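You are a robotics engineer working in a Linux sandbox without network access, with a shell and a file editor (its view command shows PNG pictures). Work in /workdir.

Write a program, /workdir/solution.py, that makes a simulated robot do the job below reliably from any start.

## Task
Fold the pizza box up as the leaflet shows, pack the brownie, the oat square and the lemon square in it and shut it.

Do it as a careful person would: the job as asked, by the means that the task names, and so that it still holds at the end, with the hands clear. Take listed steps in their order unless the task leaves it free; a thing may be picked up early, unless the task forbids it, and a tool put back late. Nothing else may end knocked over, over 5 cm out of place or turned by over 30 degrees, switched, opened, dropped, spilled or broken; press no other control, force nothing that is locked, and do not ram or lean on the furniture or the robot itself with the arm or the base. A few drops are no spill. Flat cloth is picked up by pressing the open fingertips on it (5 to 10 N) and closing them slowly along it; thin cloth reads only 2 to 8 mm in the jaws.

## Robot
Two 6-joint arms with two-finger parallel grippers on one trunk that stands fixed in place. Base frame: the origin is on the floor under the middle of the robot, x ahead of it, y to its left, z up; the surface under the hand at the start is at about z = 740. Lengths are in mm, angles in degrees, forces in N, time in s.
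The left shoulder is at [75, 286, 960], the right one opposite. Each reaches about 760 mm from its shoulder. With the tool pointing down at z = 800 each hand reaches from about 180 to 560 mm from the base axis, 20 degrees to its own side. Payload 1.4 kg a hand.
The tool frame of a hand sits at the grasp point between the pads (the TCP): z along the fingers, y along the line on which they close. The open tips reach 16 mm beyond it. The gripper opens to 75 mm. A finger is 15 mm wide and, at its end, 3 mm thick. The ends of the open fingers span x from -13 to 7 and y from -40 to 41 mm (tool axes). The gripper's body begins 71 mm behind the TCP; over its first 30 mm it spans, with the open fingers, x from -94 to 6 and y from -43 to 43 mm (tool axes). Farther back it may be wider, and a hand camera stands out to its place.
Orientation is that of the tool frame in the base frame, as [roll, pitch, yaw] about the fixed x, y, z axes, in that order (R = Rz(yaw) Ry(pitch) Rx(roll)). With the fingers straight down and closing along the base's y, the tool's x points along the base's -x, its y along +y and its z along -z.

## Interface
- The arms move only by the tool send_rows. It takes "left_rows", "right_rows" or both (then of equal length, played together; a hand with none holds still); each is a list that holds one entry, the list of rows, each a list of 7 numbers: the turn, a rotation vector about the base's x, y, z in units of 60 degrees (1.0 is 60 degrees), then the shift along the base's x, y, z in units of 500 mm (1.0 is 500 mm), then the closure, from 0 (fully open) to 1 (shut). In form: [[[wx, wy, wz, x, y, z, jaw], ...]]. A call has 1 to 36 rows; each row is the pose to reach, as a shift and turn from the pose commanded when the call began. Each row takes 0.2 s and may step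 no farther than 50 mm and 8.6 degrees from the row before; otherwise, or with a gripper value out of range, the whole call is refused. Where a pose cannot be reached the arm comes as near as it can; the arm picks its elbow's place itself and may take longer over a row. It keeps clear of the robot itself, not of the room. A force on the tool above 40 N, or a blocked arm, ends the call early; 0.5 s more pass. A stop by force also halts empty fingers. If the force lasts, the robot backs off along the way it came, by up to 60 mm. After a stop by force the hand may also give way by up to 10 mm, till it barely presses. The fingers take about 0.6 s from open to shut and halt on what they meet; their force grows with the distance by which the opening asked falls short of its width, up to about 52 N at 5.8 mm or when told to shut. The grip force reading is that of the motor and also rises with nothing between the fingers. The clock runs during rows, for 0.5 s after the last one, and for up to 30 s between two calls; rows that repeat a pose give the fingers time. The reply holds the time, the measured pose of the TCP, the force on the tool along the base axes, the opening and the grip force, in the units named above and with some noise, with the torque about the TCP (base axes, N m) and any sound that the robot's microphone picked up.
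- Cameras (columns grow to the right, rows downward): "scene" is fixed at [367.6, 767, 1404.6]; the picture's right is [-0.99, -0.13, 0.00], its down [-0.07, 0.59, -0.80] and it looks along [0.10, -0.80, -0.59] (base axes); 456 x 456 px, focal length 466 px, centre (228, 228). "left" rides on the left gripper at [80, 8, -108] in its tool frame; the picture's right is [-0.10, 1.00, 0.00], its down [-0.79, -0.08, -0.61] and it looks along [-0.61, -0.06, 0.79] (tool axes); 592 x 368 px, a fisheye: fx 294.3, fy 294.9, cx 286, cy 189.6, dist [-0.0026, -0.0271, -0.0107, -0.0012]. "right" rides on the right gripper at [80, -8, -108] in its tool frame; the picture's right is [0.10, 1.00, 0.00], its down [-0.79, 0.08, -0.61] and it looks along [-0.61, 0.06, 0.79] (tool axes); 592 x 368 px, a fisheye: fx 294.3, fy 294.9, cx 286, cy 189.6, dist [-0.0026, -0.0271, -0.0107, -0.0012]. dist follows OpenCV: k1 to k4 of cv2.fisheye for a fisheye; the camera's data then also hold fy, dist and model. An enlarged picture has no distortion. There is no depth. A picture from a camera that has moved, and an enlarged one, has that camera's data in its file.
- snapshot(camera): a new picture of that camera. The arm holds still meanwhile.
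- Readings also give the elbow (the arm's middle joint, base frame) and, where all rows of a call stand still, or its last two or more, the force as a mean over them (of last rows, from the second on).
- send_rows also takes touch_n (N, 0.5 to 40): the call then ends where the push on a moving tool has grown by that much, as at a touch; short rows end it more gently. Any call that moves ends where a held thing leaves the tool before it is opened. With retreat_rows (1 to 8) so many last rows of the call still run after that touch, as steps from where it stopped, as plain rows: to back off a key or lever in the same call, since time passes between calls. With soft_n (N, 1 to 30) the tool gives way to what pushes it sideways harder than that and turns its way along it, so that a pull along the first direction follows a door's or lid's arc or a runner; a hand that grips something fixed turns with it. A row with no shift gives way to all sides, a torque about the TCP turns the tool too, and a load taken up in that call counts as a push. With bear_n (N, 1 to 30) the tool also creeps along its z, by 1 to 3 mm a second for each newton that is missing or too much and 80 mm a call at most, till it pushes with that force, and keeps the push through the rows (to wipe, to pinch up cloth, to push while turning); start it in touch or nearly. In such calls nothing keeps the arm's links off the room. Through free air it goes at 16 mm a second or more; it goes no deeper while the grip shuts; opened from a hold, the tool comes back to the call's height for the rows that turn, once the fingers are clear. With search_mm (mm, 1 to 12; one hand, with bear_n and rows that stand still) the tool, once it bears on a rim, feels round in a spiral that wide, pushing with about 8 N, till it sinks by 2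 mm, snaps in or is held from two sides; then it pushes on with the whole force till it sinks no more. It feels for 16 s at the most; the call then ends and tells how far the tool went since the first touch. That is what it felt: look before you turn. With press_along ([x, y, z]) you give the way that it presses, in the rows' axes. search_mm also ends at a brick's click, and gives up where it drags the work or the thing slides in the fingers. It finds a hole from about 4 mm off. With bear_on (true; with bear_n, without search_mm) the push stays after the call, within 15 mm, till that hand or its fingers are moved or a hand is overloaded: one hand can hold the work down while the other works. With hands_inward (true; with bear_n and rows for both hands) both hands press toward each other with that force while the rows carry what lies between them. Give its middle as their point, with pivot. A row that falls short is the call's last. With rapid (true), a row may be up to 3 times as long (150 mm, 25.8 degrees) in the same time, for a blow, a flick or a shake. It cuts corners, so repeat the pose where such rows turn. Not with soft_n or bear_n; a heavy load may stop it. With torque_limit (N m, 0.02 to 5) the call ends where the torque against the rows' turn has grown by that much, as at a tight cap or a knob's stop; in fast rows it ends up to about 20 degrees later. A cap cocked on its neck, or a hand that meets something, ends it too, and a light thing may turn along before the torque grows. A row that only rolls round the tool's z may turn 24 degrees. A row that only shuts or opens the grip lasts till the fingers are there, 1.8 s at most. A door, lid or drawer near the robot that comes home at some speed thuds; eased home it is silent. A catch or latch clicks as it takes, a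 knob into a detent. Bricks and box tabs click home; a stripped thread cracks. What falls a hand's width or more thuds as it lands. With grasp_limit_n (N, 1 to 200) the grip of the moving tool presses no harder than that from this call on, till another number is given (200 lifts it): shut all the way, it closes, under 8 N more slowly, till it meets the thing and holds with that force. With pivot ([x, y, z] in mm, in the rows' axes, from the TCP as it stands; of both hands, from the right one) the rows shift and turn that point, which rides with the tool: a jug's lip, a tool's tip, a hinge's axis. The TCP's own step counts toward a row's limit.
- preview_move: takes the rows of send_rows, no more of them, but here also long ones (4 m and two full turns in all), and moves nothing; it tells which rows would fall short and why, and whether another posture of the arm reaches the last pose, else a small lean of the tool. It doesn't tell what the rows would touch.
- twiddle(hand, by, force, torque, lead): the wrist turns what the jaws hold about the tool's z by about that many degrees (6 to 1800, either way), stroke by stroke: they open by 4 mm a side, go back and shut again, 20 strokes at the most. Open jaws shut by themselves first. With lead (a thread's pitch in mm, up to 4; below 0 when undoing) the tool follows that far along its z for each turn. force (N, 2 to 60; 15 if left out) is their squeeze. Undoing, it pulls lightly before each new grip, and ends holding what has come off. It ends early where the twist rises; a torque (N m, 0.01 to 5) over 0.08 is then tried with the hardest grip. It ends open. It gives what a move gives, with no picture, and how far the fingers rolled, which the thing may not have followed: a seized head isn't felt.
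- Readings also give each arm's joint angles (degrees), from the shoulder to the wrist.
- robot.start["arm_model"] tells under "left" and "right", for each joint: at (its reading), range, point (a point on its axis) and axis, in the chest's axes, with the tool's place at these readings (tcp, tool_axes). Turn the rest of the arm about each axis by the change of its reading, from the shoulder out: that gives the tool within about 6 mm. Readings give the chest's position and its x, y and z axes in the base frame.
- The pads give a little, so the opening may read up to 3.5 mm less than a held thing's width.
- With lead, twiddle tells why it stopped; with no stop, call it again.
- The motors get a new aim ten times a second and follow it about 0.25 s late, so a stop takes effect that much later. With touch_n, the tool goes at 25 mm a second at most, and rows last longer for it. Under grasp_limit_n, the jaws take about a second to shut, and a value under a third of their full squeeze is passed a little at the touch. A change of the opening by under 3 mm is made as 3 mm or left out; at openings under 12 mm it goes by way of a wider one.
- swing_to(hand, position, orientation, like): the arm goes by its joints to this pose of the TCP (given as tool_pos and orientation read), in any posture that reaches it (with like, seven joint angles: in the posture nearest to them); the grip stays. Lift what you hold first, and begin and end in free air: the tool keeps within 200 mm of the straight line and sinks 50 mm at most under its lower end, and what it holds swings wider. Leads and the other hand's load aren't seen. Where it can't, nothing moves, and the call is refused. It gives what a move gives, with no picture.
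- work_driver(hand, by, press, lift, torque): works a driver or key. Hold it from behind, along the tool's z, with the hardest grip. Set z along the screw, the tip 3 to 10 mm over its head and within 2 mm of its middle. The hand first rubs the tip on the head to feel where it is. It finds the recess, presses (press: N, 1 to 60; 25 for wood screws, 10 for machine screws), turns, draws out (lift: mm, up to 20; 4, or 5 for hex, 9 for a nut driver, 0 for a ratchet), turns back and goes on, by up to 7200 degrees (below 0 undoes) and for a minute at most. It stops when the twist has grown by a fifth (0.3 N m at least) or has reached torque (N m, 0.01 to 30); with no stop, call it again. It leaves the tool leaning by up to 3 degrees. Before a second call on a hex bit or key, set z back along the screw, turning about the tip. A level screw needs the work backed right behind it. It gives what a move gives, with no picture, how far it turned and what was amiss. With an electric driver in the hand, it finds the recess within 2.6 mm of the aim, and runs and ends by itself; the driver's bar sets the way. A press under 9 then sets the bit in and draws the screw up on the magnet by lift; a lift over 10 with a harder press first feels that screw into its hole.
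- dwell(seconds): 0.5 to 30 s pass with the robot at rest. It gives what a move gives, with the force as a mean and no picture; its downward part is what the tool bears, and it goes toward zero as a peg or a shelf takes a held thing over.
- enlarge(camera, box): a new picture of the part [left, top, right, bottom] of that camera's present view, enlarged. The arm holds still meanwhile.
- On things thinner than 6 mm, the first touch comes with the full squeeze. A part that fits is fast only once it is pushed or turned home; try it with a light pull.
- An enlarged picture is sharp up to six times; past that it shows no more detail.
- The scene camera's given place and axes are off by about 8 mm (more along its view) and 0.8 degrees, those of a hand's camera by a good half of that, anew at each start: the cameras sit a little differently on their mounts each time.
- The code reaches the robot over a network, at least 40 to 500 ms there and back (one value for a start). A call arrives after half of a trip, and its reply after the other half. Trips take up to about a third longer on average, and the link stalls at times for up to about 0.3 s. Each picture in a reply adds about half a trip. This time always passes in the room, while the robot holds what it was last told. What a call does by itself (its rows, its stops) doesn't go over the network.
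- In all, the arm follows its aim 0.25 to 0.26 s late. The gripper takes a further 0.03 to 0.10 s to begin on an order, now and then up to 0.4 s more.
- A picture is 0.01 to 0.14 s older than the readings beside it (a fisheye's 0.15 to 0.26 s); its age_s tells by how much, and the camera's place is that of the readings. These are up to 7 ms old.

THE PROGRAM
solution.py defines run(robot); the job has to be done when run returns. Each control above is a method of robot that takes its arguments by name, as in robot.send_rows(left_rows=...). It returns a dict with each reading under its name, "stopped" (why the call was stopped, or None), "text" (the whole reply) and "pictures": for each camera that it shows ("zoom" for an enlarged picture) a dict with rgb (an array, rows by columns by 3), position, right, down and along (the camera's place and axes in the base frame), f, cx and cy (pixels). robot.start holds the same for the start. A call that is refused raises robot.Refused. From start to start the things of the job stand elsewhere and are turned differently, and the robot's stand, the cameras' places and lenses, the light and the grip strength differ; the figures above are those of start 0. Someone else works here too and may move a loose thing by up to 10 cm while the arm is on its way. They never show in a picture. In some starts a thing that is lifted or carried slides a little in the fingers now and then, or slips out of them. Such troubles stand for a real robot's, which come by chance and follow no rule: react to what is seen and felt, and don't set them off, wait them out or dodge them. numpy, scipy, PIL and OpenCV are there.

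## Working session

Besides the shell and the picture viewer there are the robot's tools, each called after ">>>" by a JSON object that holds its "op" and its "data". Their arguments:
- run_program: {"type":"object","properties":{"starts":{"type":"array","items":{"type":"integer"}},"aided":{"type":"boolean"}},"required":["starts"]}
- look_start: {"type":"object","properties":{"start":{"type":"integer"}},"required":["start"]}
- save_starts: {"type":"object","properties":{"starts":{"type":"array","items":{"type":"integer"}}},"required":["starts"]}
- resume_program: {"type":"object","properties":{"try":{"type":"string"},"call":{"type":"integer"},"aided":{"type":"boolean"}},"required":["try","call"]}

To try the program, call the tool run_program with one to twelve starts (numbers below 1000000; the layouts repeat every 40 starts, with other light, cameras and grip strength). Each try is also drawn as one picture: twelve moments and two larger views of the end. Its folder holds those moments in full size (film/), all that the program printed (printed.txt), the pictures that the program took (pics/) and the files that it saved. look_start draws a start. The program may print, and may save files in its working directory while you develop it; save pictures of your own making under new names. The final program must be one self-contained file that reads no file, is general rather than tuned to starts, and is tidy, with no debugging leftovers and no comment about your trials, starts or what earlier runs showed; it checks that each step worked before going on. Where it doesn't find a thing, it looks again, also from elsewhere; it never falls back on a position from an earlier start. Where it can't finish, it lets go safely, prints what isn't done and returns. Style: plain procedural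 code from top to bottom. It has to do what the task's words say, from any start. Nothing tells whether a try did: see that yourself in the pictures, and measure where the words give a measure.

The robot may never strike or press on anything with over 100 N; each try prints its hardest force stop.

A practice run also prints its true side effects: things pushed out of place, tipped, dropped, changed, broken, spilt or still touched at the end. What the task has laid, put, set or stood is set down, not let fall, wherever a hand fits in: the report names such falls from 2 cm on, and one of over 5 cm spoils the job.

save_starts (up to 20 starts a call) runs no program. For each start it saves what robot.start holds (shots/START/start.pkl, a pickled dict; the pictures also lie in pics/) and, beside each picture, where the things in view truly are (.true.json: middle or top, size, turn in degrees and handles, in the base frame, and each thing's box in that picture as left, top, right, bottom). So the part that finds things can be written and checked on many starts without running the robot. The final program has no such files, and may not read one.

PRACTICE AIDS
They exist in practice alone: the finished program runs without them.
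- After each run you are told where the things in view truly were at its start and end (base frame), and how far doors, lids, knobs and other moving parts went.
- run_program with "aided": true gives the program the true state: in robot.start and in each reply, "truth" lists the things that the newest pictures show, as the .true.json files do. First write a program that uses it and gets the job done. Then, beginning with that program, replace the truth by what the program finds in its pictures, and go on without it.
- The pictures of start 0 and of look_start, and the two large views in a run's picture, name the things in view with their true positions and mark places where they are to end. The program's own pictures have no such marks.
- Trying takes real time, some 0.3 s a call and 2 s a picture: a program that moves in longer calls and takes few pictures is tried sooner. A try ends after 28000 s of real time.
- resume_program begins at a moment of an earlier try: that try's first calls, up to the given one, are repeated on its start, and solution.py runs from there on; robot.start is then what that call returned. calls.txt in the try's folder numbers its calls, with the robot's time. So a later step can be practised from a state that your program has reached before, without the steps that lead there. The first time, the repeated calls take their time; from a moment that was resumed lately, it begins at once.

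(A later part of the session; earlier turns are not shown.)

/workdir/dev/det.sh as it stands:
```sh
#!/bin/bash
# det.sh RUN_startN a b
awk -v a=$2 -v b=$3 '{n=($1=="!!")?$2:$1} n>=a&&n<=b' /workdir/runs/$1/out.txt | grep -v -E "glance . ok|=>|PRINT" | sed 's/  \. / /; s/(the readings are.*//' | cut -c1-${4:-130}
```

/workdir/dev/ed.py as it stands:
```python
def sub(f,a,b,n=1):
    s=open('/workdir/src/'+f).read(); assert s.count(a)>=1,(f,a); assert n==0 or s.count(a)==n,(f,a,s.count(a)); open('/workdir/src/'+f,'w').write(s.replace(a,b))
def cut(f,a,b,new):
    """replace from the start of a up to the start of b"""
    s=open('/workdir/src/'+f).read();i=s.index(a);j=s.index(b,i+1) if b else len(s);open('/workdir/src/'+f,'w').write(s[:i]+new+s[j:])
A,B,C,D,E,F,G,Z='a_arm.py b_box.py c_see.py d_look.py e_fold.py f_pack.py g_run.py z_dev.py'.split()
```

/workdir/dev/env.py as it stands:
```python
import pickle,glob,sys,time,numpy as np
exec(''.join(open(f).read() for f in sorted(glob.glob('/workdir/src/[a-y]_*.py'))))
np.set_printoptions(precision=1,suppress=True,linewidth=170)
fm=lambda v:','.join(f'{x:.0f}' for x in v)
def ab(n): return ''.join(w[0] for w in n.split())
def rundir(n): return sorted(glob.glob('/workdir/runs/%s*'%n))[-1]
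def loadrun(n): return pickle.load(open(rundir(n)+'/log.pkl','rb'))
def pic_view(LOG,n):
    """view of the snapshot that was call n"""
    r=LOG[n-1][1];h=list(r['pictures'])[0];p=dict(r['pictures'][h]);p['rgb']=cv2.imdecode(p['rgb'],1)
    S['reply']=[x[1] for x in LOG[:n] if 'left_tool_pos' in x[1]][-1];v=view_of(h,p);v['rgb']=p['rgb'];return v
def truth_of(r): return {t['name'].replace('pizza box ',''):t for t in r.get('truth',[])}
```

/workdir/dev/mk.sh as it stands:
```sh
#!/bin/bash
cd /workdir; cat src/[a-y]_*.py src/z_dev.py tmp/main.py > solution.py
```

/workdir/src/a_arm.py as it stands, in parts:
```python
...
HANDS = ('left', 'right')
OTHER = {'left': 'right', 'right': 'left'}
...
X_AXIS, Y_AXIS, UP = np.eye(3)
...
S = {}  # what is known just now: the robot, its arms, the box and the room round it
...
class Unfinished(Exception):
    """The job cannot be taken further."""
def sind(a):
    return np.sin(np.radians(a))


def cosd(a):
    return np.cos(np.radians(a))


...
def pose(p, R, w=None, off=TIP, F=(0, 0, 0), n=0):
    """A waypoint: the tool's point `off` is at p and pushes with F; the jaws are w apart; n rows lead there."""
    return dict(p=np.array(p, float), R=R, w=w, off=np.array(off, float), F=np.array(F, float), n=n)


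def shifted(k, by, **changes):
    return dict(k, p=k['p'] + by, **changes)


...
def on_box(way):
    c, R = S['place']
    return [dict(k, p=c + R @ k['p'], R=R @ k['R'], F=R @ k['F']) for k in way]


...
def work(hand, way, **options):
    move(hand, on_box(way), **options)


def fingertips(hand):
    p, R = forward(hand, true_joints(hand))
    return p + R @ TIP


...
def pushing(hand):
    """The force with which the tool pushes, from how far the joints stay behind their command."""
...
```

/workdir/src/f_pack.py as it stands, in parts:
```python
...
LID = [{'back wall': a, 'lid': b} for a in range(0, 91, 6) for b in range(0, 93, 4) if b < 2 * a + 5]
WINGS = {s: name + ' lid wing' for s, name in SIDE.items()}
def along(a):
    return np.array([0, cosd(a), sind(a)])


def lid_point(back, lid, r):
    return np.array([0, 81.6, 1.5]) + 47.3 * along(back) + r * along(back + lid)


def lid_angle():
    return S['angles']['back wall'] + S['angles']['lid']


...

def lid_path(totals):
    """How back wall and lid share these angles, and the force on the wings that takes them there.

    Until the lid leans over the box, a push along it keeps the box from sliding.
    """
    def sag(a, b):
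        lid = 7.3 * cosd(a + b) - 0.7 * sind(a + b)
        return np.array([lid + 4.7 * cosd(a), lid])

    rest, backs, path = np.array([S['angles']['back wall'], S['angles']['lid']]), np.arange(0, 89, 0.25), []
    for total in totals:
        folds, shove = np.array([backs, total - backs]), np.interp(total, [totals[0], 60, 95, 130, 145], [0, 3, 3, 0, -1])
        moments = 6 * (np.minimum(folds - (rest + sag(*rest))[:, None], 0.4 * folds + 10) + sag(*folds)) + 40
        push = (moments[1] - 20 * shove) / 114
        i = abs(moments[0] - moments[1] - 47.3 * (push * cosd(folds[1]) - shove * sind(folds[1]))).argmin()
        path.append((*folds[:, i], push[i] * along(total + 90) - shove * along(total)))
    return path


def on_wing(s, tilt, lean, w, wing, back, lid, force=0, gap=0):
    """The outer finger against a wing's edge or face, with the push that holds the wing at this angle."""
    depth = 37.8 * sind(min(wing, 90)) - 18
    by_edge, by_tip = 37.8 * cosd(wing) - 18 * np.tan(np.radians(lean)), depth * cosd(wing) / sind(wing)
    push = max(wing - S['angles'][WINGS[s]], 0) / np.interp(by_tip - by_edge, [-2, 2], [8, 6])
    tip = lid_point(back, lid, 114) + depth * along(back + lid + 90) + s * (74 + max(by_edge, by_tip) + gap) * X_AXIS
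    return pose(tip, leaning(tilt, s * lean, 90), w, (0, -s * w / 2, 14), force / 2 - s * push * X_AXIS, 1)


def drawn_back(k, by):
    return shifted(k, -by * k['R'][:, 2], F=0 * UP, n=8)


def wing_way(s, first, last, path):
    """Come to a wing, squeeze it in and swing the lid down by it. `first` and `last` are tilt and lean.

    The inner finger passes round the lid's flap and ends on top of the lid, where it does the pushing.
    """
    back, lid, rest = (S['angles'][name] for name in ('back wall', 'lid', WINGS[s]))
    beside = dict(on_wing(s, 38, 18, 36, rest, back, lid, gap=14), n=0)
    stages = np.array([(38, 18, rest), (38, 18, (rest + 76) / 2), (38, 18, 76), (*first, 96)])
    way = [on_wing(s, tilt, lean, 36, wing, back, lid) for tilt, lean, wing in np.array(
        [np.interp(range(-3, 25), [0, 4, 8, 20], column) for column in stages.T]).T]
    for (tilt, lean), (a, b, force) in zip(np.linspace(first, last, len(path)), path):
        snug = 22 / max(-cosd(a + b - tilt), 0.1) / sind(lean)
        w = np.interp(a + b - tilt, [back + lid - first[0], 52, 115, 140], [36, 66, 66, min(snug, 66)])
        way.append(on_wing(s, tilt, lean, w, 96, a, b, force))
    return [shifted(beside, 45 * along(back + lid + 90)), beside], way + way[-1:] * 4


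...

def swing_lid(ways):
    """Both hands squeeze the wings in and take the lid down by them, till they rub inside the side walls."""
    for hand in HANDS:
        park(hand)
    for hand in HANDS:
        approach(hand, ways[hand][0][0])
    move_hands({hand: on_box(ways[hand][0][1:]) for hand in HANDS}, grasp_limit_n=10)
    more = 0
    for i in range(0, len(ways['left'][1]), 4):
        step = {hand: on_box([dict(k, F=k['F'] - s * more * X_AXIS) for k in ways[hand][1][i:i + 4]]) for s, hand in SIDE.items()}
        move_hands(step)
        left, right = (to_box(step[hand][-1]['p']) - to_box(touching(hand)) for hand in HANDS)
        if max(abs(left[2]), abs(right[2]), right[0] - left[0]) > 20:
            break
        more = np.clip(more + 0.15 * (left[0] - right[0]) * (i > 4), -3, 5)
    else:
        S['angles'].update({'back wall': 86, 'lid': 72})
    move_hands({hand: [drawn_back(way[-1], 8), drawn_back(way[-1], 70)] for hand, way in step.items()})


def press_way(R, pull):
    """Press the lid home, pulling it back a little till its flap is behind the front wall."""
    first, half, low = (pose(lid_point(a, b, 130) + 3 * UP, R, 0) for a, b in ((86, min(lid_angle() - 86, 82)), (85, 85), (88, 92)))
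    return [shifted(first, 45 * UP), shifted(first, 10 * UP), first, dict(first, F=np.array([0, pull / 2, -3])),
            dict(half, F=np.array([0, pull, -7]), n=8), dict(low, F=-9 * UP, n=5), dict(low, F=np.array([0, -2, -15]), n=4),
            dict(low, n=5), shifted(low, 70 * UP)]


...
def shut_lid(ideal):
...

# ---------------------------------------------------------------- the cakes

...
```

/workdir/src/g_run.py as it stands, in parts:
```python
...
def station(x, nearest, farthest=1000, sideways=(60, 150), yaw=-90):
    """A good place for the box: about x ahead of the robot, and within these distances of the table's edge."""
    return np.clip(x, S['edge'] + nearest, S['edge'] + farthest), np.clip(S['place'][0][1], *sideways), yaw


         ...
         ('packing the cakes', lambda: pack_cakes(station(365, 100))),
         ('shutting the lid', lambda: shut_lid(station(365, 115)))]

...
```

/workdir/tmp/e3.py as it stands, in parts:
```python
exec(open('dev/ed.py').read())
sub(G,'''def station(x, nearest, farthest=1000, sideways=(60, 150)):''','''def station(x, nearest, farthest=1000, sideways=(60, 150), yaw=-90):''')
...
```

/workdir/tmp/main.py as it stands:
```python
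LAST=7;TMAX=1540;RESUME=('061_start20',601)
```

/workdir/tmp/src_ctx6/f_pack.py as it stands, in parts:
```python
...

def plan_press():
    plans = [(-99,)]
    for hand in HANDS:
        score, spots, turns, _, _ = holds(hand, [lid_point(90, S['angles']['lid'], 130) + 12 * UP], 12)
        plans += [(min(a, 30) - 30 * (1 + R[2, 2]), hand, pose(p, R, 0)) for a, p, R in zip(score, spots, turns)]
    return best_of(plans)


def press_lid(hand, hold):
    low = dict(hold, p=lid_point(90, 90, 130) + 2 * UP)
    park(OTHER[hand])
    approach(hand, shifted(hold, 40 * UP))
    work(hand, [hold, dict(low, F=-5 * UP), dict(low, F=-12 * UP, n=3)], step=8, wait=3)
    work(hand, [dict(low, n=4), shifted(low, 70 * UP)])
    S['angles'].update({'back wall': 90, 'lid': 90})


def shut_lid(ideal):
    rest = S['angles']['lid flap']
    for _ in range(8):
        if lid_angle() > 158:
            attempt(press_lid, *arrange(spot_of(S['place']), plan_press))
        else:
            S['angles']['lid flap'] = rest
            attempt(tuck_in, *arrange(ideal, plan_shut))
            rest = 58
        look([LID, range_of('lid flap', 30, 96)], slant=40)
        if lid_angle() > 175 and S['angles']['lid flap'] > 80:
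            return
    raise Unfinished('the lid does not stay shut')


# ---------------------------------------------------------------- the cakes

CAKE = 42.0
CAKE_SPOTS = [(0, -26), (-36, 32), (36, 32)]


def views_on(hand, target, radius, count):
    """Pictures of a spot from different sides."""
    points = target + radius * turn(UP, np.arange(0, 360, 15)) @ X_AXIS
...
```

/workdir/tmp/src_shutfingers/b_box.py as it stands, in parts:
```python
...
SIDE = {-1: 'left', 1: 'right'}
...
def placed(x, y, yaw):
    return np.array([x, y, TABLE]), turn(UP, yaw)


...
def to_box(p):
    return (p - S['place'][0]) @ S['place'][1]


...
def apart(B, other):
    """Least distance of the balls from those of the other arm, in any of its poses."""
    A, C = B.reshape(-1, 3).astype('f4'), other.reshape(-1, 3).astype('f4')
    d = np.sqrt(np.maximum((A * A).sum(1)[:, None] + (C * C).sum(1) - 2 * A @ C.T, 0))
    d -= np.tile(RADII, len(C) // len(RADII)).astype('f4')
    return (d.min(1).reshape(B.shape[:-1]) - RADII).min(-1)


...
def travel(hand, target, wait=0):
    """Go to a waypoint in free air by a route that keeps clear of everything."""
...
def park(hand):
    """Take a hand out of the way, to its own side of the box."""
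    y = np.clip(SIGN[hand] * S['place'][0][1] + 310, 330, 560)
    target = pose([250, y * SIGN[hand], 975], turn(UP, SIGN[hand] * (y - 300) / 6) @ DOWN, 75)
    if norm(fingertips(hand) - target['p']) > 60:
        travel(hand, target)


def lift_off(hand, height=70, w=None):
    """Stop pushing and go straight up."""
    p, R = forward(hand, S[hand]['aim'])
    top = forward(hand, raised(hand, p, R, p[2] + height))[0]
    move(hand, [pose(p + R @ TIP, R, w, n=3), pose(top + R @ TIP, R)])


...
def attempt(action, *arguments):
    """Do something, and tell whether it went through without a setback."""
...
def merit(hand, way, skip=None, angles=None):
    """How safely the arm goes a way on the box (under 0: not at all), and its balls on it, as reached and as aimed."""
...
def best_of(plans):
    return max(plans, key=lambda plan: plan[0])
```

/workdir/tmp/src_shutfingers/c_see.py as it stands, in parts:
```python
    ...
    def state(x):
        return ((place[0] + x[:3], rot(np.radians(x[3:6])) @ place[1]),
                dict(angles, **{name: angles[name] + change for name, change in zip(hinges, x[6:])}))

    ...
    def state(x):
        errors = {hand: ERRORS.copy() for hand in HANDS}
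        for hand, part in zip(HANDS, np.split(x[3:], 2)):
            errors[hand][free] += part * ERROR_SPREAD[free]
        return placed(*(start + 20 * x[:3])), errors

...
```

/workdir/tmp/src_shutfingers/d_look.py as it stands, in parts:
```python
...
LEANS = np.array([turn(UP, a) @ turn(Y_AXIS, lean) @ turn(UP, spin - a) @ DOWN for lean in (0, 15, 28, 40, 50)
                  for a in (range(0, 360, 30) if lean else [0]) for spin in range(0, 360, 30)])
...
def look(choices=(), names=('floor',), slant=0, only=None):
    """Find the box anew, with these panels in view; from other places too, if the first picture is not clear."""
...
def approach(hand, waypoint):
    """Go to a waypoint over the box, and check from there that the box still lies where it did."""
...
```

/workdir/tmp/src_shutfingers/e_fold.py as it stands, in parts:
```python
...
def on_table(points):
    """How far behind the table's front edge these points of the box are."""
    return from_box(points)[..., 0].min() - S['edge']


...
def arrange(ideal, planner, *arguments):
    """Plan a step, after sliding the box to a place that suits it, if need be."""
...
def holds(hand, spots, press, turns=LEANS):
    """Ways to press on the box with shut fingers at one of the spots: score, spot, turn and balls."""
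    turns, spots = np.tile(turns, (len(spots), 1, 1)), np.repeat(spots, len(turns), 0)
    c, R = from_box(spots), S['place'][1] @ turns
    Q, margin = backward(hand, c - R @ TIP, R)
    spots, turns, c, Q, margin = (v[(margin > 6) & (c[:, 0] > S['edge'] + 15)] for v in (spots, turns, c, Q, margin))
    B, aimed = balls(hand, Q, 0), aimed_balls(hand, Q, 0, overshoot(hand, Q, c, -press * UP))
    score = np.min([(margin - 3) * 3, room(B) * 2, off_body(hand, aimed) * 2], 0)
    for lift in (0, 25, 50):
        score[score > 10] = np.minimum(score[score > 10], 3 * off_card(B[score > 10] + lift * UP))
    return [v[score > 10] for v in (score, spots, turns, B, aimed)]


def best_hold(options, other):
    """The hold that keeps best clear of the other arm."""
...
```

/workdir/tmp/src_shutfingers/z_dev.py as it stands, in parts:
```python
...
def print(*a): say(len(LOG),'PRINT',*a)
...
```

```bash
cd /workdir; python3 - <<'E'
exec(open('dev/ed.py').read())
cut(F,"def lid_path(","def on_wing(",'''def lid_path(totals):
    """How back wall and lid share these angles, and the force on the wings that takes them there.

    The box is light. It stays in its place because the wrists turn the lid along till it is upright,
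    and because the hands then push down along it.
    """
    def sag(a, b):
        lid = 7.3 * cosd(a + b) - 0.7 * sind(a + b)
        return np.array([lid + 4.7 * cosd(a), 0.6 * lid])

    rest, backs, path = np.array([S['angles']['back wall'], S['angles']['lid']]), np.arange(0, 89, 0.25), []
    for total in totals:
        folds, shove = np.array([backs, total - backs]), np.interp(total, [62, 80, 108, 132, 145], [0, 4, 4, 0, -1])
        moments = [[6.5], [10.5]] * (np.minimum(folds - (rest + sag(*rest))[:, None], 0.4 * folds + 10) + sag(*folds))
        moments += np.interp(total, [rest.sum(), 55, 90, 110], [0, -50, -50, 70])
        push = (moments[1] - 20 * shove) / 114
        i = abs(moments[0] - moments[1] - 47.3 * (push * cosd(folds[1]) - shove * sind(folds[1]))).argmin()
        path.append((*folds[:, i], push[i] * along(total + 90) - shove * along(total)))
    return path


''')
cut(F,"def wing_way(","def swing_lid(",'''def wing_way(s, lean, middle, last, path):
    """Come to a wing, squeeze it in and swing the lid down by it, with the hand tilted so far halfway and at last.

    The inner finger passes round the lid's flap and ends on top of the lid, where it does the pushing.
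    """
    back, lid, rest = (S['angles'][name] for name in ('back wall', 'lid', WINGS[s]))
    first = middle - 1.15 * max(92 - back - lid, 0)
    beside = dict(on_wing(s, first, 18, 36, rest, back, lid, gap=14), n=0)
    stages = np.array([(18, 36, rest), (18, 36, (rest + 76) / 2), (18, 36, 76), (lean, 36, 96), (lean, 66, 96)])
    way = [on_wing(s, first, *stage, back, lid) for stage in np.array(
        [np.interp(range(-3, 25), [0, 4, 8, 17, 24], column) for column in stages.T]).T]
    for a, b, force in path:
        tilt = np.interp(a + b, [min(back + lid, 91), 92, 155], [first, middle, last])
        snug = 22 / max(-cosd(a + b - tilt), 0.1) / sind(lean)
        way.append(on_wing(s, tilt, lean, np.interp(a + b - tilt, [115, 140], [66, min(snug, 66)]), 96, a, b, force))
    return [shifted(beside, 45 * along(first + 90)), beside], way + way[-1:] * 4


def plan_wings():
    options, path = {hand: [] for hand in HANDS}, lid_path(np.linspace(lid_angle(), 162, 44))
    for (s, hand), lean, middle, last in product(SIDE.items(), (58, 50), (55, 43), (15, 0, -15)):
        coming, way = wing_way(s, lean, middle, last, path)
        score, B = merit(hand, coming + way[3::8] + [drawn_back(way[-1], 70)])
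        options[hand].append((min(score, 30) - (58 - lean) / 2 - (70 - middle - last) / 8, B, (coming, way)))
    (a, A, left), (b, B, right) = best_of(options['left']), best_of(options['right'])
    gap = min(apart(A[i], B[i]).min() for i in range(3, 11)) if min(a, b) > 0 else 0
    return min(a, b, gap, on_table([0, -130, 0])), {'left': left, 'right': right}


''')
sub(G,"shut_lid(station(365, 115))","shut_lid(station(365, 150))")
E
echo "LAST=7;TMAX=1470;RESUME=('061_start20',601)" > tmp/main.py
bash dev/mk.sh; cat > tmp/t_w.py <<'E'
import sys;sys.path.insert(0,'dev')
exec(open('dev/env.py').read())
import pickle
S.update(pickle.load(open('runs/061_start20/state.pkl','rb')));L=pickle.load(open('runs/061_start20/log.pkl','rb'));S.update(L[600][2]);S['reply']=L[599][1]
path=lid_path(np.linspace(lid_angle(),162,44))
for spot in [(365,151,-92),(390,100,-90),(425,100,-90),(425,30,-90),(450,60,-90)]:
    S['place']=placed(*spot)
    sc,w=plan_wings();print(spot,round(sc),[[round(merit(h,wing_way(s,58,m,l,path)[1][3::8])[0]) for m,l in((55,15),(55,0),(43,0),(43,-15))] for s,h in SIDE.items()])
for r in (34,9),(33,29),(17,25):
    S['angles'].update({'back wall':r[0],'lid':r[1]})
    print(' '.join(f'{a:.0f}+{b:.0f}({F[1]:.1f},{F[2]:.1f})' for a,b,F in lid_path(np.linspace(lid_angle(),162,44))[::4]))
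E
python3 tmp/t_w.py 2>&1 | tail
```

```text
(365, 151, -92) -211 [[-96, -96, -182, -182], [-204, -204, -283, -283]]
(390, 100, -90) -230 [[-133, -133, -225, -225], [-218, -218, -303, -303]]
(425, 100, -90) -292 [[-201, -201, -293, -293], [-280, -280, -366, -366]]
(425, 30, -90) -250 [[-220, -220, -311, -311], [-233, -233, -321, -321]]
(450, 60, -90) -312 [[-258, -258, -350, -350], [-297, -297, -386, -386]]
34+9(-0.0,0.0) 41+13(0.1,-0.0) 48+17(-0.4,-0.6) 52+24(-1.0,-3.0) 58+30(-0.7,-4.0) 66+33(-0.5,-4.1) 74+35(-0.5,-4.2) 85+35(-0.9,-2.8) 89+43(-2.0,-1.9) 89+54(-2.7,-2.1) 89+65(-2.5,-2.9)
32+30(0.3,-0.2) 35+36(-0.5,-2.0) 37+44(-0.7,-3.9) 43+47(-0.3,-4.0) 50+49(-0.3,-4.1) 56+52(-0.3,-4.2) 66+51(-0.6,-3.0) 76+51(-1.1,-1.9) 86+51(-1.8,-1.4) 89+57(-2.4,-1.8) 89+66(-2.5,-2.9)
17+25(-0.0,0.0) 24+29(0.0,-0.0) 30+34(-0.4,-0.4) 33+42(-1.2,-2.8) 38+49(-1.0,-3.9) 46+52(-0.9,-4.2) 54+55(-0.8,-4.3) 68+53(-1.0,-2.9) 82+49(-1.6,-1.6) 89+54(-2.3,-1.7) 89+65(-2.5,-2.9)
```

```bash
cd /workdir; cat > tmp/t_w2.py <<'E'
import sys;sys.path.insert(0,'dev')
exec(open('dev/env.py').read())
import pickle
S.update(pickle.load(open('runs/061_start20/state.pkl','rb')));L=pickle.load(open('runs/061_start20/log.pkl','rb'));S.update(L[600][2]);S['reply']=L[599][1]
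for spot in [(365,100,-90),(420,60,-90)]:
  S['place']=placed(*spot);print(spot)
  for lean in (18,45,58,70):
    row=[]
    for a,b in (34,9),(48,17),(62,30),(85,35),(88,74):
        T=np.arange(-40,121,5);ok=np.array([min(merit(h,[on_wing(s,t,lean,66,96,a,b,0*UP)])[0] for s,h in SIDE.items())>10 for t in T])
        row.append(f'{a+b}:'+(f'{T[ok].min()}..{T[ok].max()}' if ok.any() else '-'))
    print('  lean',lean,*row)
E
python3 tmp/t_w2.py 2>&1 | tail
```

```text
(365, 100, -90)
  lean 18 43:25..85 65:20..85 92:5..80 120:-15..45 162:-30..30
  lean 45 43:10..85 65:0..85 92:-15..80 120:-25..50 162:-40..30
  lean 58 43:10..85 65:-5..85 92:-15..85 120:-30..75 162:-40..40
  lean 70 43:25..85 65:5..90 92:-10..85 120:-30..75 162:-10..50
(420, 60, -90)
  lean 18 43:35..85 65:25..90 92:10..85 120:-5..80 162:-25..65
  lean 45 43:25..85 65:15..90 92:-5..85 120:-20..80 162:-35..65
  lean 58 43:20..85 65:10..90 92:-10..85 120:-25..80 162:-40..60
  lean 70 43:25..75 65:10..95 92:-10..90 120:-30..80 162:-35..55
```

```bash
cd /workdir; python3 - <<'E'
exec(open('dev/ed.py').read())
cut(F,"def wing_way(","def swing_lid(",'''def wing_way(s, lean, first, last, path):
    """Come to a wing, squeeze it in and swing the lid down by it, with the hand tilted so far at first and at last.

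    The inner finger passes round the lid's flap and ends on top of the lid, where it does the pushing.
    """
    back, lid, rest = (S['angles'][name] for name in ('back wall', 'lid', WINGS[s]))
    beside, start = dict(on_wing(s, first, 18, 36, rest, back, lid, gap=14), n=0), min(back + lid, 83)
    stages = np.array([(18, rest), (18, (rest + 76) / 2), (18, 76), (lean, 96)])
    way = [on_wing(s, first, leant, 36, wing, back, lid) for leant, wing in np.array(
        [np.interp(range(-3, 25), [0, 4, 8, 20], column) for column in stages.T]).T]
    for a, b, force in path:
        tilt = np.interp(a + b, [start, 84, 92, 155], [first, *[min(first + 1.15 * (84 - start), 80)] * 2, last])
        snug = 22 / max(-cosd(a + b - tilt), 0.1) / sind(lean)
        w = np.interp(a + b - tilt, [min(back + lid - first + 8, 40), 48, 115, 140], [36, 66, 66, min(snug, 66)])
        way.append(on_wing(s, tilt, lean, w, 96, a, b, force))
    return [shifted(beside, 45 * along(first + 90)), beside], way + way[-1:] * 4


def plan_wings():
    options, path = {hand: [] for hand in HANDS}, lid_path(np.linspace(lid_angle(), 162, 44))
    for (s, hand), lean, first, last in product(SIDE.items(), (58, 50), (33, 42), (18, 0)):
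        coming, way = wing_way(s, lean, first, last, path)
        score, B = merit(hand, coming + way[3::8] + [drawn_back(way[-1], 70)])
        options[hand].append((min(score, 30) - (58 - lean) / 2 - (first - 15 - last) / 6, B, (coming, way)))
    (a, A, left), (b, B, right) = best_of(options['left']), best_of(options['right'])
    gap = min(apart(A[i], B[i]).min() for i in range(3, 11)) if min(a, b) > 0 else 0
    return min(a, b, gap, on_table([0, -130, 0])), {'left': left, 'right': right}


''')
sub(F,"[rest.sum(), 55, 90, 110]","[min(rest.sum(), 54), 55, 84, 104]")
E
bash dev/mk.sh; cat > tmp/t_w.py <<'E'
import sys;sys.path.insert(0,'dev')
exec(open('dev/env.py').read())
import pickle
S.update(pickle.load(open('runs/061_start20/state.pkl','rb')));L=pickle.load(open('runs/061_start20/log.pkl','rb'));S.update(L[600][2]);S['reply']=L[599][1]
path=lid_path(np.linspace(lid_angle(),162,44))
for spot in [(365,151,-92),(390,100,-90),(425,100,-90),(425,30,-90),(450,60,-90)]:
    S['place']=placed(*spot)
    sc,w=plan_wings();print(spot,round(sc),[[round(merit(h,wing_way(s,58,m,l,path)[1][3::8])[0]) for m,l in((33,18),(33,0),(42,18))] for s,h in SIDE.items()])
E
python3 tmp/t_w.py 2>&1 | tail
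```

```text
(365, 151, -92) 5 [[38, 10, 51], [22, 53, 22]]
(390, 100, -90) 28 [[83, 83, 91], [59, 59, 83]]
(425, 100, -90) 27 [[68, 68, 72], [1, 1, 68]]
(425, 30, -90) 27 [[84, 84, 95], [61, 61, 91]]
(450, 60, -90) 26 [[35, 35, 91], [-26, -26, 64]]
```

>>> {"op": "resume_program", "data": {"try": "061_start20", "call": 601, "aided": true}}

```text
start 20: the program ran to its end; ended at 1648 s after 89 calls; force stops 0; side effects: none; picture: runs/066_start20/film.png
truly, at the start (base frame, mm): pizza box middle [339.0, 153.0, 741.0], turned -100.0 degrees; brownie middle [657.0, -79.0, 761.0], turned 143.0 degrees; pizza box inside top [340.0, 152.0, 743.0], turned -100.0 degrees; oat square middle [599.0, -147.0, 761.0], turned 133.0 degrees; lemon square middle [540.0, -216.0, 761.0], turned 142.0 degrees; pizza box left side middle [357.0, 251.0, 741.0], turned to -0.0 degrees (shut 90.0, open 0.0); pizza box back wall middle [442.0, 134.0, 741.0], turned to -0.0 degrees (shut 90.0, open 0.0); pizza box right side middle [321.0, 54.0, 741.0], turned to 0.0 degrees (shut 90.0, open 0.0); pizza box left back ear middle [460.0, 232.0, 741.0], turned to 0.0 degrees (shut 90.0, open 0.0); pizza box front wall middle [235.0, 172.0, 741.0], turned to -0.0 degrees (shut 90.0, open 0.0); pizza box right back ear middle [424.0, 35.0, 741.0], turned to 0.0 degrees (shut 90.0, open 0.0); pizza box wall top middle [209.0, 177.0, 741.0], turned to -0.0 degrees (shut 90.0, open 0.0); pizza box left front ear middle [251.0, 271.0, 741.0], turned to -0.0 degrees (shut 90.0, open 0.0); pizza box right front ear middle [215.0, 74.0, 741.0], turned to -0.0 degrees (shut 90.0, open 0.0); pizza box inner wall middle [183.0, 182.0, 741.0], turned to -0.0 degrees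 (shut 90.0, open 0.0); carbon cartridge middle [389.0, 395.0, 790.0], turned -90.0 degrees
truly, at the end (base frame, mm): pizza box middle [243.0, 201.0, 741.0], turned -100.0 degrees; brownie middle [210.0, 204.0, 752.0], turned 171.0 degrees; pizza box inside top [244.0, 201.0, 743.0], turned -100.0 degrees; pizza box right lid wing middle [233.0, 129.0, 790.0], turned to 87.5 degrees (shut 90.0, open 0.0); pizza box lid middle [253.0, 200.0, 807.0], turned to 80.0 degrees (shut 90.0, open 0.0); pizza box right side middle [230.0, 126.0, 765.0], turned to 89.6 degrees (shut 90.0, open 0.0); pizza box lid flap middle [175.0, 213.0, 807.0], turned to 88.8 degrees (shut 90.0, open 0.0); pizza box back wall middle [325.0, 187.0, 765.0], turned to 86.1 degrees (shut 90.0, open 0.0); pizza box wall top middle [165.0, 215.0, 788.0], turned to 94.2 degrees (shut 90.0, open 0.0); pizza box left lid wing middle [258.0, 273.0, 790.0], turned to 87.6 degrees (shut 90.0, open 0.0); pizza box inner wall middle [169.0, 214.0, 765.0], turned to 85.0 degrees (shut 90.0, open 0.0); pizza box left side middle [256.0, 277.0, 765.0], turned to 89.7 degrees (shut 90.0, open 0.0); blue tray middle [414.0, -488.0, 755.0], turned -90.0 degrees; carbon cartridge middle [389.0, 395.0, 790.0], turned -90.0 degrees; mineral cartridge middle [474.0, 395.0, 790.0], turned -90.0 degrees; sediment cartridge middle [559.0, 395.0, 790.0], turned -90.0 degrees
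truly, parts that move: pizza box left side turns from 90 (shut) to 0 (open) degrees: -0 at the start, -0 to 89.7 on the way, 89.7 at the end; pizza box back wall turns from 90 (shut) to 0 (open) degrees: -0 at the start, -0 to 90.5 on the way, 86.1 at the end; pizza box right side turns from 90 (shut) to 0 (open) degrees: 0 at the start, 0 to 89.7 on the way, 89.6 at the end; pizza box left back ear turns from 90 (shut) to 0 (open) degrees: 0 at the start, 0 to 90 on the way, 89.3 at the end; pizza box front wall turns from 90 (shut) to 0 (open) degrees: -0 at the start, -0 to 89.5 on the way, 89.4 at the end; pizza box right back ear turns from 90 (shut) to 0 (open) degrees: 0 at the start, 0 to 90 on the way, 89.3 at the end; pizza box wall top turns from 90 (shut) to 0 (open) degrees: -0 at the start, -0 to 95 on the way, 94.2 at the end; pizza box left front ear turns from 90 (shut) to 0 (open) degrees: -0 at the start, -0 to 89.6 on the way, 89.6 at the end
```

```bash
cd /workdir; bash dev/det.sh 066_start20 602 9999 170 | sed -E 's/ w[0-9.]+//g' | head -46
```

```text
605  l -77,0,29 e1,-3,-2 F0,-0,-4 | 365,152,-92 bw34 fw90 iw99 lbe90 lfe90 llw59 ls89 l9 lf95 rbe88 rfe90 rlw56 rs89 wt80
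606  l -74,11,29 e0,-6,-1 F0,0,-2 | 375,149,-91 t1 
607  l -75,11,83 e2,0,-0 F-0,0,4 | 375,149,-91 
609 look l q0.64 d-1,-0,1  | 375,149,-91 
609 planned both score 15 n3 cpu4 t1470 375,149,-91
615  l -100,195,116 e1,-2,-1 F1,1,-1 r 102,196,115 e0,-2,-2 F-0,0,-0 | 375,149,-91 
616  l -86,195,116 e-1,-2,-2 F1,2,-2 r 88,196,115 e1,1,-1 F0,-0,0 | 375,149,-91 
617  l -82,194,117 e-1,0,-2 F1,1,-1 r 83,194,117 e2,-1,-3 F-1,-0,0 | 375,149,-91 llw65 rlw63
618  l -79,193,118 e0,-1,-3 F2,-0,1 r 79,193,118 e-1,-1,-2 F-2,-0,0 | 375,149,-91 llw72 rlw72
619  l -77,192,119 e-3,-4,-4 F3,-1,2 r 77,192,119 e-1,2,-1 F-3,-1,2 | 376,150,-91 
620  l -74,192,119 e-1,-3,-2 F4,-0,1 r 74,192,119 e1,-1,-4 F-2,-2,3 | 376,150,-91 llw81 rlw78
621  l -72,192,119 e-0,-3,-1 F5,-1,1 r 72,192,119 e0,-1,-2 F-4,-1,2 | 378,150,-91 bw36 llw91 rlw88
622  l -72,192,119 e-0,-2,-1 F5,-1,1 r 72,192,119 e0,-1,-2 F-4,-1,2 | 378,150,-91 
623  l -72,175,132 e-1,-0,1 F5,1,1 r 72,175,132 e-2,-1,-3 F-8,1,-1 | 375,151,-91 bw40 llw94 l11 rlw91
624  l -72,151,146 e-0,-1,0 F4,-1,2 r 72,151,146 e-1,-3,-4 F-7,1,-0 | 375,151,-92 bw49 l13
625  l -72,126,153 e-1,-1,1 F4,-1,-0 r 72,126,153 e-2,-2,-1 F-8,1,-1 | 374,151,-92 bw55 l18
626  l -72,100,156 e-1,-1,1 F4,-2,-1 r 72,100,156 e-3,-4,-1 F-7,1,-2 | 374,152,-92 bw60 llw96 l25
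627  l -72,72,156 e-1,-2,-1 F4,-1,-1 r 72,72,156 e-2,-4,-3 F-6,1,-2 | 374,151,-92 bw70
628  l -72,45,150 e0,-6,-5 F6,1,-3 r 72,45,150 e-1,-5,-5 F-4,-1,-1 | 373,151,-93 bw80
629  l -72,18,140 e-0,-3,-3 F3,-1,-0 r 72,18,140 e-0,-4,-4 F-3,-2,0 | 371,150,-94 bw90 rbe90 rlw89
630  l -72,-4,126 e0,-2,1 F6,1,-3 r 72,-4,126 e1,-6,-3 F-3,-2,1 | 366,150,-94 llw100 l33
631  l -72,-17,107 e1,-7,-3 F6,1,-3 r 72,-17,107 e0,-10,-5 F-4,-0,-1 | 366,150,-94 bw89 llw103 l51
632  l -72,-27,87 e1,-12,-4 F4,0,-0 r 72,-27,87 e0,-12,-4 F-3,-0,0 | 366,150,-94 bw90 l61 rlw87
633  l -72,-32,65 e-0,-9,-5 F3,0,-1 r 72,-32,65 e-2,-11,-3 F-2,-0,1 | 367,149,-94 llw97 l74
!! 634 stopped in row 3 (left hand): the held thing left the tool; the commanded pose is now the measured one
635  l -72,-32,65 e0,-9,-4 F4,0,-2 r 72,-32,65 e1,-13,-6 F-2,0,1 | 366,147,-94 llw100
636  l -131,-43,100 e1,1,0 F-2,-0,2 r 131,-43,100 e-1,0,1 F3,-1,1 | 368,145,-94 llw87
641 look l q0.85 d-1,-1,-0 bw89/90 l76/74 llw91/87 rlw91/87 | 368,145,-94 
644  l 0,-42,74 e3,7,9 F-1,4,-14 | 368,145,-94 bw86 l80 lf89
645  l 0,-47,52 e4,10,27 F-2,2,-32 | 368,145,-94 wt92
646  l 0,-47,122 e-2,2,2 F1,-1,2 | 368,145,-94 
648 look l q0.87 d-1,-0,0 wt84/92 bw86/86 l82/80 llw91/87 rlw91/87 | 368,145,-94 
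651  l 0,-42,74 e1,0,10 F-1,6,-15 | 372,145,-94 iw87
652  l 0,-47,52 e3,5,30 F-2,3,-35 | 372,145,-94 wt95
653  l 0,-47,122 e-2,2,2 F1,-0,2 | 372,145,-94 
655 look l q0.77 d-0,-1,0 wt84/94 iw96/85 bw88/86 l78/80 lf94/88 llw91/88 rlw91/88 | 372,145,-94 
658  l 0,-42,74 e6,24,4 F0,3,-8 | 373,144,-94 
659  l 0,-47,52 e10,31,23 F-1,-0,-26 | 373,144,-94 
660  l 0,-47,122 e-3,2,2 F1,-0,1 | 361,148,-95 iw85
662 look l q0.86 d0,-0,0 wt84/94 iw96/85 bw86/86 l82/80 llw91/88 rlw91/88 | 361,148,-95 
665  l 0,-42,74 e15,40,1 F-0,2,-5 | 369,146,-95 
666  l 0,-47,52 e18,45,23 F-1,-1,-23 | 369,146,-95 
667  l 0,-47,122 e-2,3,3 F0,-0,-0 | 344,159,-96 
669 look BAD l q0.36 d22,-2,1 wt84/94 iw96/85 bw90/86 l79/80 llw91/88 rlw91/88 | 344,159,-96 
672  l 0,-42,74 e20,52,2 F-1,1,-2 | 344,159,-96 
673  l 0,-47,52 e21,52,20 F-1,-2,-21 | 344,159,-96 
```

```bash
cd /workdir; python3 - <<'E'
exec(open('dev/ed.py').read())
cut(F,"def press_way(","# ---------------------------------------------------------------- the cakes",'''def plan_press():
    plans, pointing = [(-99,)], LEANS[:, :, 2]
    on_lid = lid_point(S['angles']['back wall'], S['angles']['lid'], 118) + 9 * UP
    for s, hand in SIDE.items():
        presses = holds(OTHER[hand], [on_lid - 18 * s * X_AXIS], 12, LEANS[(pointing[:, 2] < -0.85) & (s * pointing[:, 0] > 0)])
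        score, spots, turns, B, _ = holds(hand, [(26 * s, -92, 63)], 0, LEANS[(pointing[:, 1] > 0.3) & (s * pointing[:, 0] < 0)])
        for i in (-score).argsort()[:12]:
            clear, press = best_hold(presses, B[i] + [[[0]], [[35]]] * S['place'][1][:, 1])
            plans.append((min(score[i], clear), hand, pose(spots[i], turns[i], 0), press))
    return best_of(plans)


def press_lid(hand, nudge, press):
    """One hand presses the lid down, while the other nudges its flap in behind the front wall."""
    holder = OTHER[hand]
    landed, home = (dict(press, p=lid_point(89, lid, 118) + [press['p'][0], 0, 2], n=6) for lid in (76, 91))
    park(hand)
    approach(holder, shifted(press, 45 * UP))
    work(holder, [press, dict(landed, F=-7 * UP)], grasp_limit_n=20)
    travel(hand, on_box([shifted(nudge, [0, -6, 40])])[0])
    work(hand, [nudge, shifted(nudge, 18 * Y_AXIS, n=3), shifted(nudge, 28 * Y_AXIS, F=4 * Y_AXIS, n=5)], wait=1)
    work(holder, [dict(landed, p=(landed['p'] + home['p']) / 2, F=-7 * UP)])
    work(hand, [nudge, shifted(nudge, [0, -6, 50])])
    if to_box(fingertips(holder))[2] < landed['p'][2] - 5:
        work(holder, [dict(home, F=-12 * UP)], wait=3)
        S['angles'].update({'back wall': 89, 'lid': 91})
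    park(hand)
    lift_off(holder)


def shut_lid(ideal):
    for _ in range(8):
        if lid_angle() > 146:
            attempt(press_lid, *arrange(ideal, plan_press))
        else:
            attempt(swing_lid, *arrange(ideal, plan_wings))
        look([[dict(k, **{wing: 91 if sum(k.values()) > 140 else 58 for wing in WINGS.values()}) for k in LID]], slant=40)
        if lid_angle() > 175:
            return
    raise Unfinished('the lid does not stay shut')


''')
sub(F,"S['angles'].update({'back wall': 86, 'lid': 72})","S['angles'].update({'back wall': 89, 'lid': 73})")
E
echo "LAST=7;TMAX=1590;RESUME=('061_start20',601)" > tmp/main.py
bash dev/mk.sh; cat > tmp/t_w.py <<'E'
import sys;sys.path.insert(0,'dev')
exec(open('dev/env.py').read())
import pickle
S.update(pickle.load(open('runs/066_start20/state.pkl','rb')));L=pickle.load(open('runs/066_start20/log.pkl','rb'));S.update(L[641][2]);S['reply']=L[639][1]
print(S['angles']['lid'],S['angles']['back wall'])
for spot in [(368,145,-94),(390,100,-90),(425,100,-90),(425,30,-90),(330,60,-90)]:
    S['place']=placed(*spot);t=time.time()
    p=plan_press();print(spot,round(p[0]),p[1:2],[k['R'][:,2] for k in p[2:]],[k['R'][:,0] for k in p[2:]],round(time.time()-t,1))
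E
python3 tmp/t_w.py 2>&1 | tail
```

```text
76.21999181594943 88.94364479434331
(368, 145, -94) 28 ('right',) [array([-0.7,  0.4, -0.6]), array([ 0.1, -0.2, -1. ])] [array([-0.5, -0.9, -0. ]), array([-0.5, -0.9,  0.1])] 0.1
(390, 100, -90) 28 ('right',) [array([-0.7,  0.4, -0.6]), array([ 0.2, -0.1, -1. ])] [array([ 0.7,  0.6, -0.4]), array([-0.9, -0.5, -0.1])] 0.1
(425, 100, -90) 28 ('right',) [array([-0.3,  0.6, -0.8]), array([ 0.2, -0.1, -1. ])] [array([0.9, 0.5, 0. ]), array([1. , 0. , 0.2])] 0.1
(425, 30, -90) 28 ('right',) [array([-0.4,  0.7, -0.6]), array([ 0.1, -0.2, -1. ])] [array([ 0.9,  0.2, -0.4]), array([-0.5, -0.9,  0.1])] 0.1
(330, 60, -90) -99 () [] [] 0.1
```

```bash
cd /workdir; python3 - <<'E'
exec(open('dev/ed.py').read())
sub(E,"(v[(margin > 6) & (c[:, 0] > S['edge'] + 15)] for v in (spots, turns, c, Q, margin))","(v[usable] for v in (spots, turns, c, Q, margin))")
sub(E,"    spots, turns, c, Q, margin = (v[usable]","    usable = (margin > 6) & ((c[:, 0] > S['edge'] + 15) | (press == 0))\n    spots, turns, c, Q, margin = (v[usable]")
E
bash dev/mk.sh
```

```text
(no output)
```

>>> {"op": "resume_program", "data": {"try": "061_start20", "call": 601, "aided": true}}

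```text
start 20: the program ran to its end; ended at 1607 s after 71 calls; force stops 0; side effects: none; picture: runs/067_start20/film.png
truly, at the start (base frame, mm): pizza box middle [339.0, 153.0, 741.0], turned -100.0 degrees; brownie middle [657.0, -79.0, 761.0], turned 143.0 degrees; pizza box inside top [340.0, 152.0, 743.0], turned -100.0 degrees; oat square middle [599.0, -147.0, 761.0], turned 133.0 degrees; lemon square middle [540.0, -216.0, 761.0], turned 142.0 degrees; pizza box left side middle [357.0, 251.0, 741.0], turned to -0.0 degrees (shut 90.0, open 0.0); pizza box back wall middle [442.0, 134.0, 741.0], turned to -0.0 degrees (shut 90.0, open 0.0); pizza box right side middle [321.0, 54.0, 741.0], turned to 0.0 degrees (shut 90.0, open 0.0); pizza box left back ear middle [460.0, 232.0, 741.0], turned to 0.0 degrees (shut 90.0, open 0.0); pizza box front wall middle [235.0, 172.0, 741.0], turned to -0.0 degrees (shut 90.0, open 0.0); pizza box right back ear middle [424.0, 35.0, 741.0], turned to 0.0 degrees (shut 90.0, open 0.0); pizza box wall top middle [209.0, 177.0, 741.0], turned to -0.0 degrees (shut 90.0, open 0.0); pizza box left front ear middle [251.0, 271.0, 741.0], turned to -0.0 degrees (shut 90.0, open 0.0); pizza box right front ear middle [215.0, 74.0, 741.0], turned to -0.0 degrees (shut 90.0, open 0.0); pizza box inner wall middle [183.0, 182.0, 741.0], turned to -0.0 degrees (shut 90.0, open 0.0); carbon cartridge middle [389.0, 395.0, 790.0], turned -90.0 degrees
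truly, at the end (base frame, mm): pizza box middle [383.0, 162.0, 741.0], turned -79.0 degrees; brownie middle [352.0, 154.0, 752.0], turned -169.0 degrees; pizza box left lid wing middle [373.0, 234.0, 791.0], turned to 87.1 degrees (shut 90.0, open 0.0); pizza box left side middle [369.0, 237.0, 765.0], turned to 88.9 degrees (shut 90.0, open 0.0); carbon cartridge middle [389.0, 395.0, 790.0], turned -90.0 degrees; pizza box lid middle [394.0, 164.0, 807.0], turned to 79.8 degrees (shut 90.0, open 0.0); pizza box lid flap middle [316.0, 149.0, 808.0], turned to 88.7 degrees (shut 90.0, open 0.0); mineral cartridge middle [474.0, 395.0, 790.0], turned -90.0 degrees; pizza box wall top middle [306.0, 147.0, 789.0], turned to 84.3 degrees (shut 90.0, open 0.0); pizza box inner wall middle [310.0, 147.0, 766.0], turned to 94.8 degrees (shut 90.0, open 0.0); pizza box back wall middle [465.0, 177.0, 765.0], turned to 85.9 degrees (shut 90.0, open 0.0); pizza box front wall middle [303.0, 146.0, 765.0], turned to 89.4 degrees (shut 90.0, open 0.0); pizza box right lid wing middle [400.0, 91.0, 791.0], turned to 87.1 degrees (shut 90.0, open 0.0); pizza box right side middle [398.0, 86.0, 765.0], turned to 88.8 degrees (shut 90.0, open 0.0); sediment cartridge middle [559.0, 395.0, 790.0], turned -90.0 degrees; seal ring middle [349.0, 543.0, 762.0], turned -90.0 degrees
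truly, parts that move: pizza box left side turns from 90 (shut) to 0 (open) degrees: -0 at the start, -0 to 89.2 on the way, 88.9 at the end; pizza box back wall turns from 90 (shut) to 0 (open) degrees: -0 at the start, -0 to 90.5 on the way, 85.9 at the end; pizza box right side turns from 90 (shut) to 0 (open) degrees: 0 at the start, 0 to 88.9 on the way, 88.8 at the end; pizza box left back ear turns from 90 (shut) to 0 (open) degrees: 0 at the start, 0 to 90.1 on the way, 89.2 at the end; pizza box front wall turns from 90 (shut) to 0 (open) degrees: -0 at the start, -0 to 90.5 on the way, 89.4 at the end; pizza box right back ear turns from 90 (shut) to 0 (open) degrees: 0 at the start, 0 to 90 on the way, 89.5 at the end; pizza box wall top turns from 90 (shut) to 0 (open) degrees: -0 at the start, -0 to 84.3 on the way, 84.3 at the end; pizza box left front ear turns from 90 (shut) to 0 (open) degrees: -0 at the start, -0 to -0 on the way, -0 at the end
```

```bash
cd /workdir; bash dev/det.sh 067_start20 632 9999 170 | sed -E 's/ w[0-9.]+//g' | head -36
```

```text
632  l -72,-27,87 e3,-12,-2 F3,0,-1 r 72,-27,87 e1,-14,-7 F-1,-0,1 | 370,149,-91 l60
633  l -72,-32,65 e1,-10,-4 F2,0,-1 r 72,-32,65 e1,-13,-5 F-2,0,-0 | 374,148,-91 llw94 l75
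634  l -72,-32,65 e1,-10,-4 F2,0,-1 r 72,-32,65 e1,-13,-5 F-2,0,-0 | 374,148,-91 
635  l -131,-43,100 e-0,0,0 F-1,-0,1 r 131,-43,100 e0,0,-0 F3,-1,2 | 374,148,-91 llw87 rlw87
638 look r q0.82 d-1,1,1 bw90/90 l76/75 llw91/87 rlw91/87 | 374,148,-91 
638 planned right score 28 n1 cpu1 t1519 374,149,-91
642  l -18,-32,81 e2,-1,-0 F0,-0,-8 | 374,148,-91 
644  r 26,-64,63 e6,-9,-6 F1,4,2 | 380,155,-85 bw86 l80 lf89
645  l -18,-34,66 e1,11,16 F2,-2,-19 | 380,155,-84 
646  r 26,-98,113 e1,-0,-1 F-1,0,-1 | 380,155,-84 iw97 wt82
648  l -18,-34,136 e-3,1,1 F1,1,3 | 379,155,-84 
650 look l q0.73 d-1,-2,-1 bw87/86 l79/80 lf95/89 llw91/87 rlw91/87 | 379,155,-84 
650 planned right score 28 n1 cpu1 t1549 379,153,-85
653  l -18,-32,81 e1,4,-0 F0,-1,-11 | 379,155,-84 
655  r 26,-64,63 e5,-12,-5 F0,5,1 | 383,160,-80 
656  l -18,-34,66 e-0,11,15 F1,-2,-19 | 383,160,-80 
657  r 26,-98,113 e-1,-0,0 F-0,0,-1 | 383,160,-80 iw95 wt84
659  l -18,-34,136 e-3,2,0 F0,0,3 | 383,160,-80 
661 look l q0.71 d-2,-1,-1 bw84/86 l82/80 llw91/87 rlw91/87 | 383,160,-80 
661 planned right score 28 n1 cpu1 t1576 382,159,-81
664  l -18,-32,81 e3,6,0 F-0,-1,-11 | 383,160,-80 
666  r 26,-64,63 e1,-8,-5 F-7,12,-8 | 384,161,-79 
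667  l -18,-34,66 e3,10,16 F0,-2,-20 | 384,162,-79 
668  r 26,-98,113 e-0,-1,0 F3,-3,3 | 384,162,-79 
670  l -18,-34,136 e-2,2,1 F0,0,2 | 383,162,-79 
672 look l q0.69 d-2,-2,-1 bw84/86 l82/80 llw91/87 rlw91/87 | 383,162,-79 
672 end t1607 cpu21 383,162,-79 
```

```bash
cd /workdir; python3 - <<'E'
exec(open('dev/ed.py').read())
cut(F,"def plan_press(","def shut_lid(",'''def plan_press():
    plans, edge, pointing = [(-99,)], LEANS[:, :, 0], LEANS[:, :, 2]
    on_lid = lid_point(S['angles']['back wall'], S['angles']['lid'], 112) + 9 * UP
    for s, hand in SIDE.items():
        presses = holds(OTHER[hand], [on_lid - 14 * s * X_AXIS], 12, LEANS[(pointing[:, 2] < -0.85) & (s * pointing[:, 0] > 0)])
        score, spots, turns, B, _ = holds(hand, [(10 * s, -88, 77)], 0, LEANS[(pointing[:, 1] > 0.4) & (edge[:, 1] > -0.3)])
        for i in (-score).argsort()[:20]:
            clear, press = best_hold(presses, B[i] + [[[0]], [[35]]] * S['place'][1][:, 1])
            plans.append((min(score[i], clear, 22) + 5 * turns[i, 1, 2], hand, pose(spots[i], turns[i], 0), press))
    return best_of(plans)


def press_lid(hand, nudge, press):
    """One hand presses the lid down, while the other slides down its flap and nudges that in behind the front wall."""
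    def pressing(lid, force):
        return [dict(press, p=lid_point(89, lid, 112) + [press['p'][0], 0, 2], F=-force * UP, n=5)]

    holder, above = OTHER[hand], shifted(nudge, [0, -15, 40])
    park(hand)
    approach(holder, shifted(press, 45 * UP))
    work(holder, [press] + pressing(75, 7) + pressing(75, 3.5), grasp_limit_n=20)
    travel(hand, on_box([above])[0])
    work(hand, [nudge, shifted(nudge, 17 * Y_AXIS, F=2 * Y_AXIS, n=4),
                shifted(nudge, [0, 20, -18], F=np.array([0, 3.5, -3]), n=6)], wait=1)
    work(holder, pressing(81, 8))
    work(hand, [shifted(nudge, [0, 4, -5], n=4), above])
    if to_box(fingertips(holder))[2] < pressing(79, 0)[0]['p'][2]:
        work(holder, pressing(91, 12), wait=3)
        S['angles'].update({'back wall': 89, 'lid': 91})
    park(hand)
    lift_off(holder)


''')
E
echo "LAST=7;TMAX=1560;RESUME=('061_start20',601)" > tmp/main.py
bash dev/mk.sh; python3 tmp/t_w.py 2>&1 | tail -5
```

```text
(368, 145, -94) 18 ('right',) [array([-0.3,  0.6, -0.8]), array([ 0.4, -0.2, -0.9])] [array([ 0.9,  0.1, -0.3]), array([0.9, 0.1, 0.4])] 0.1
(390, 100, -90) 20 ('right',) [array([-0.4,  0.7, -0.6]), array([ 0.2, -0.4, -0.9])] [array([ 0.9,  0.2, -0.4]), array([ 0.8, -0.4,  0.4])] 0.1
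(425, 100, -90) 21 ('right',) [array([-0.4,  0.7, -0.6]), array([ 0.2, -0.4, -0.9])] [array([ 0.7, -0.2, -0.7]), array([1. , 0.1, 0.2])] 0.2
(425, 30, -90) 20 ('right',) [array([-0.4,  0.7, -0.6]), array([ 0.2, -0.4, -0.9])] [array([ 0.7, -0.2, -0.7]), array([1. , 0.1, 0.2])] 0.2
(330, 60, -90) 15 ('right',) [array([-0.3,  0.6, -0.8]), array([ 0.2, -0.4, -0.9])] [array([ 0.9,  0.1, -0.3]), array([ 0.8, -0.4,  0.4])] 0.1
```

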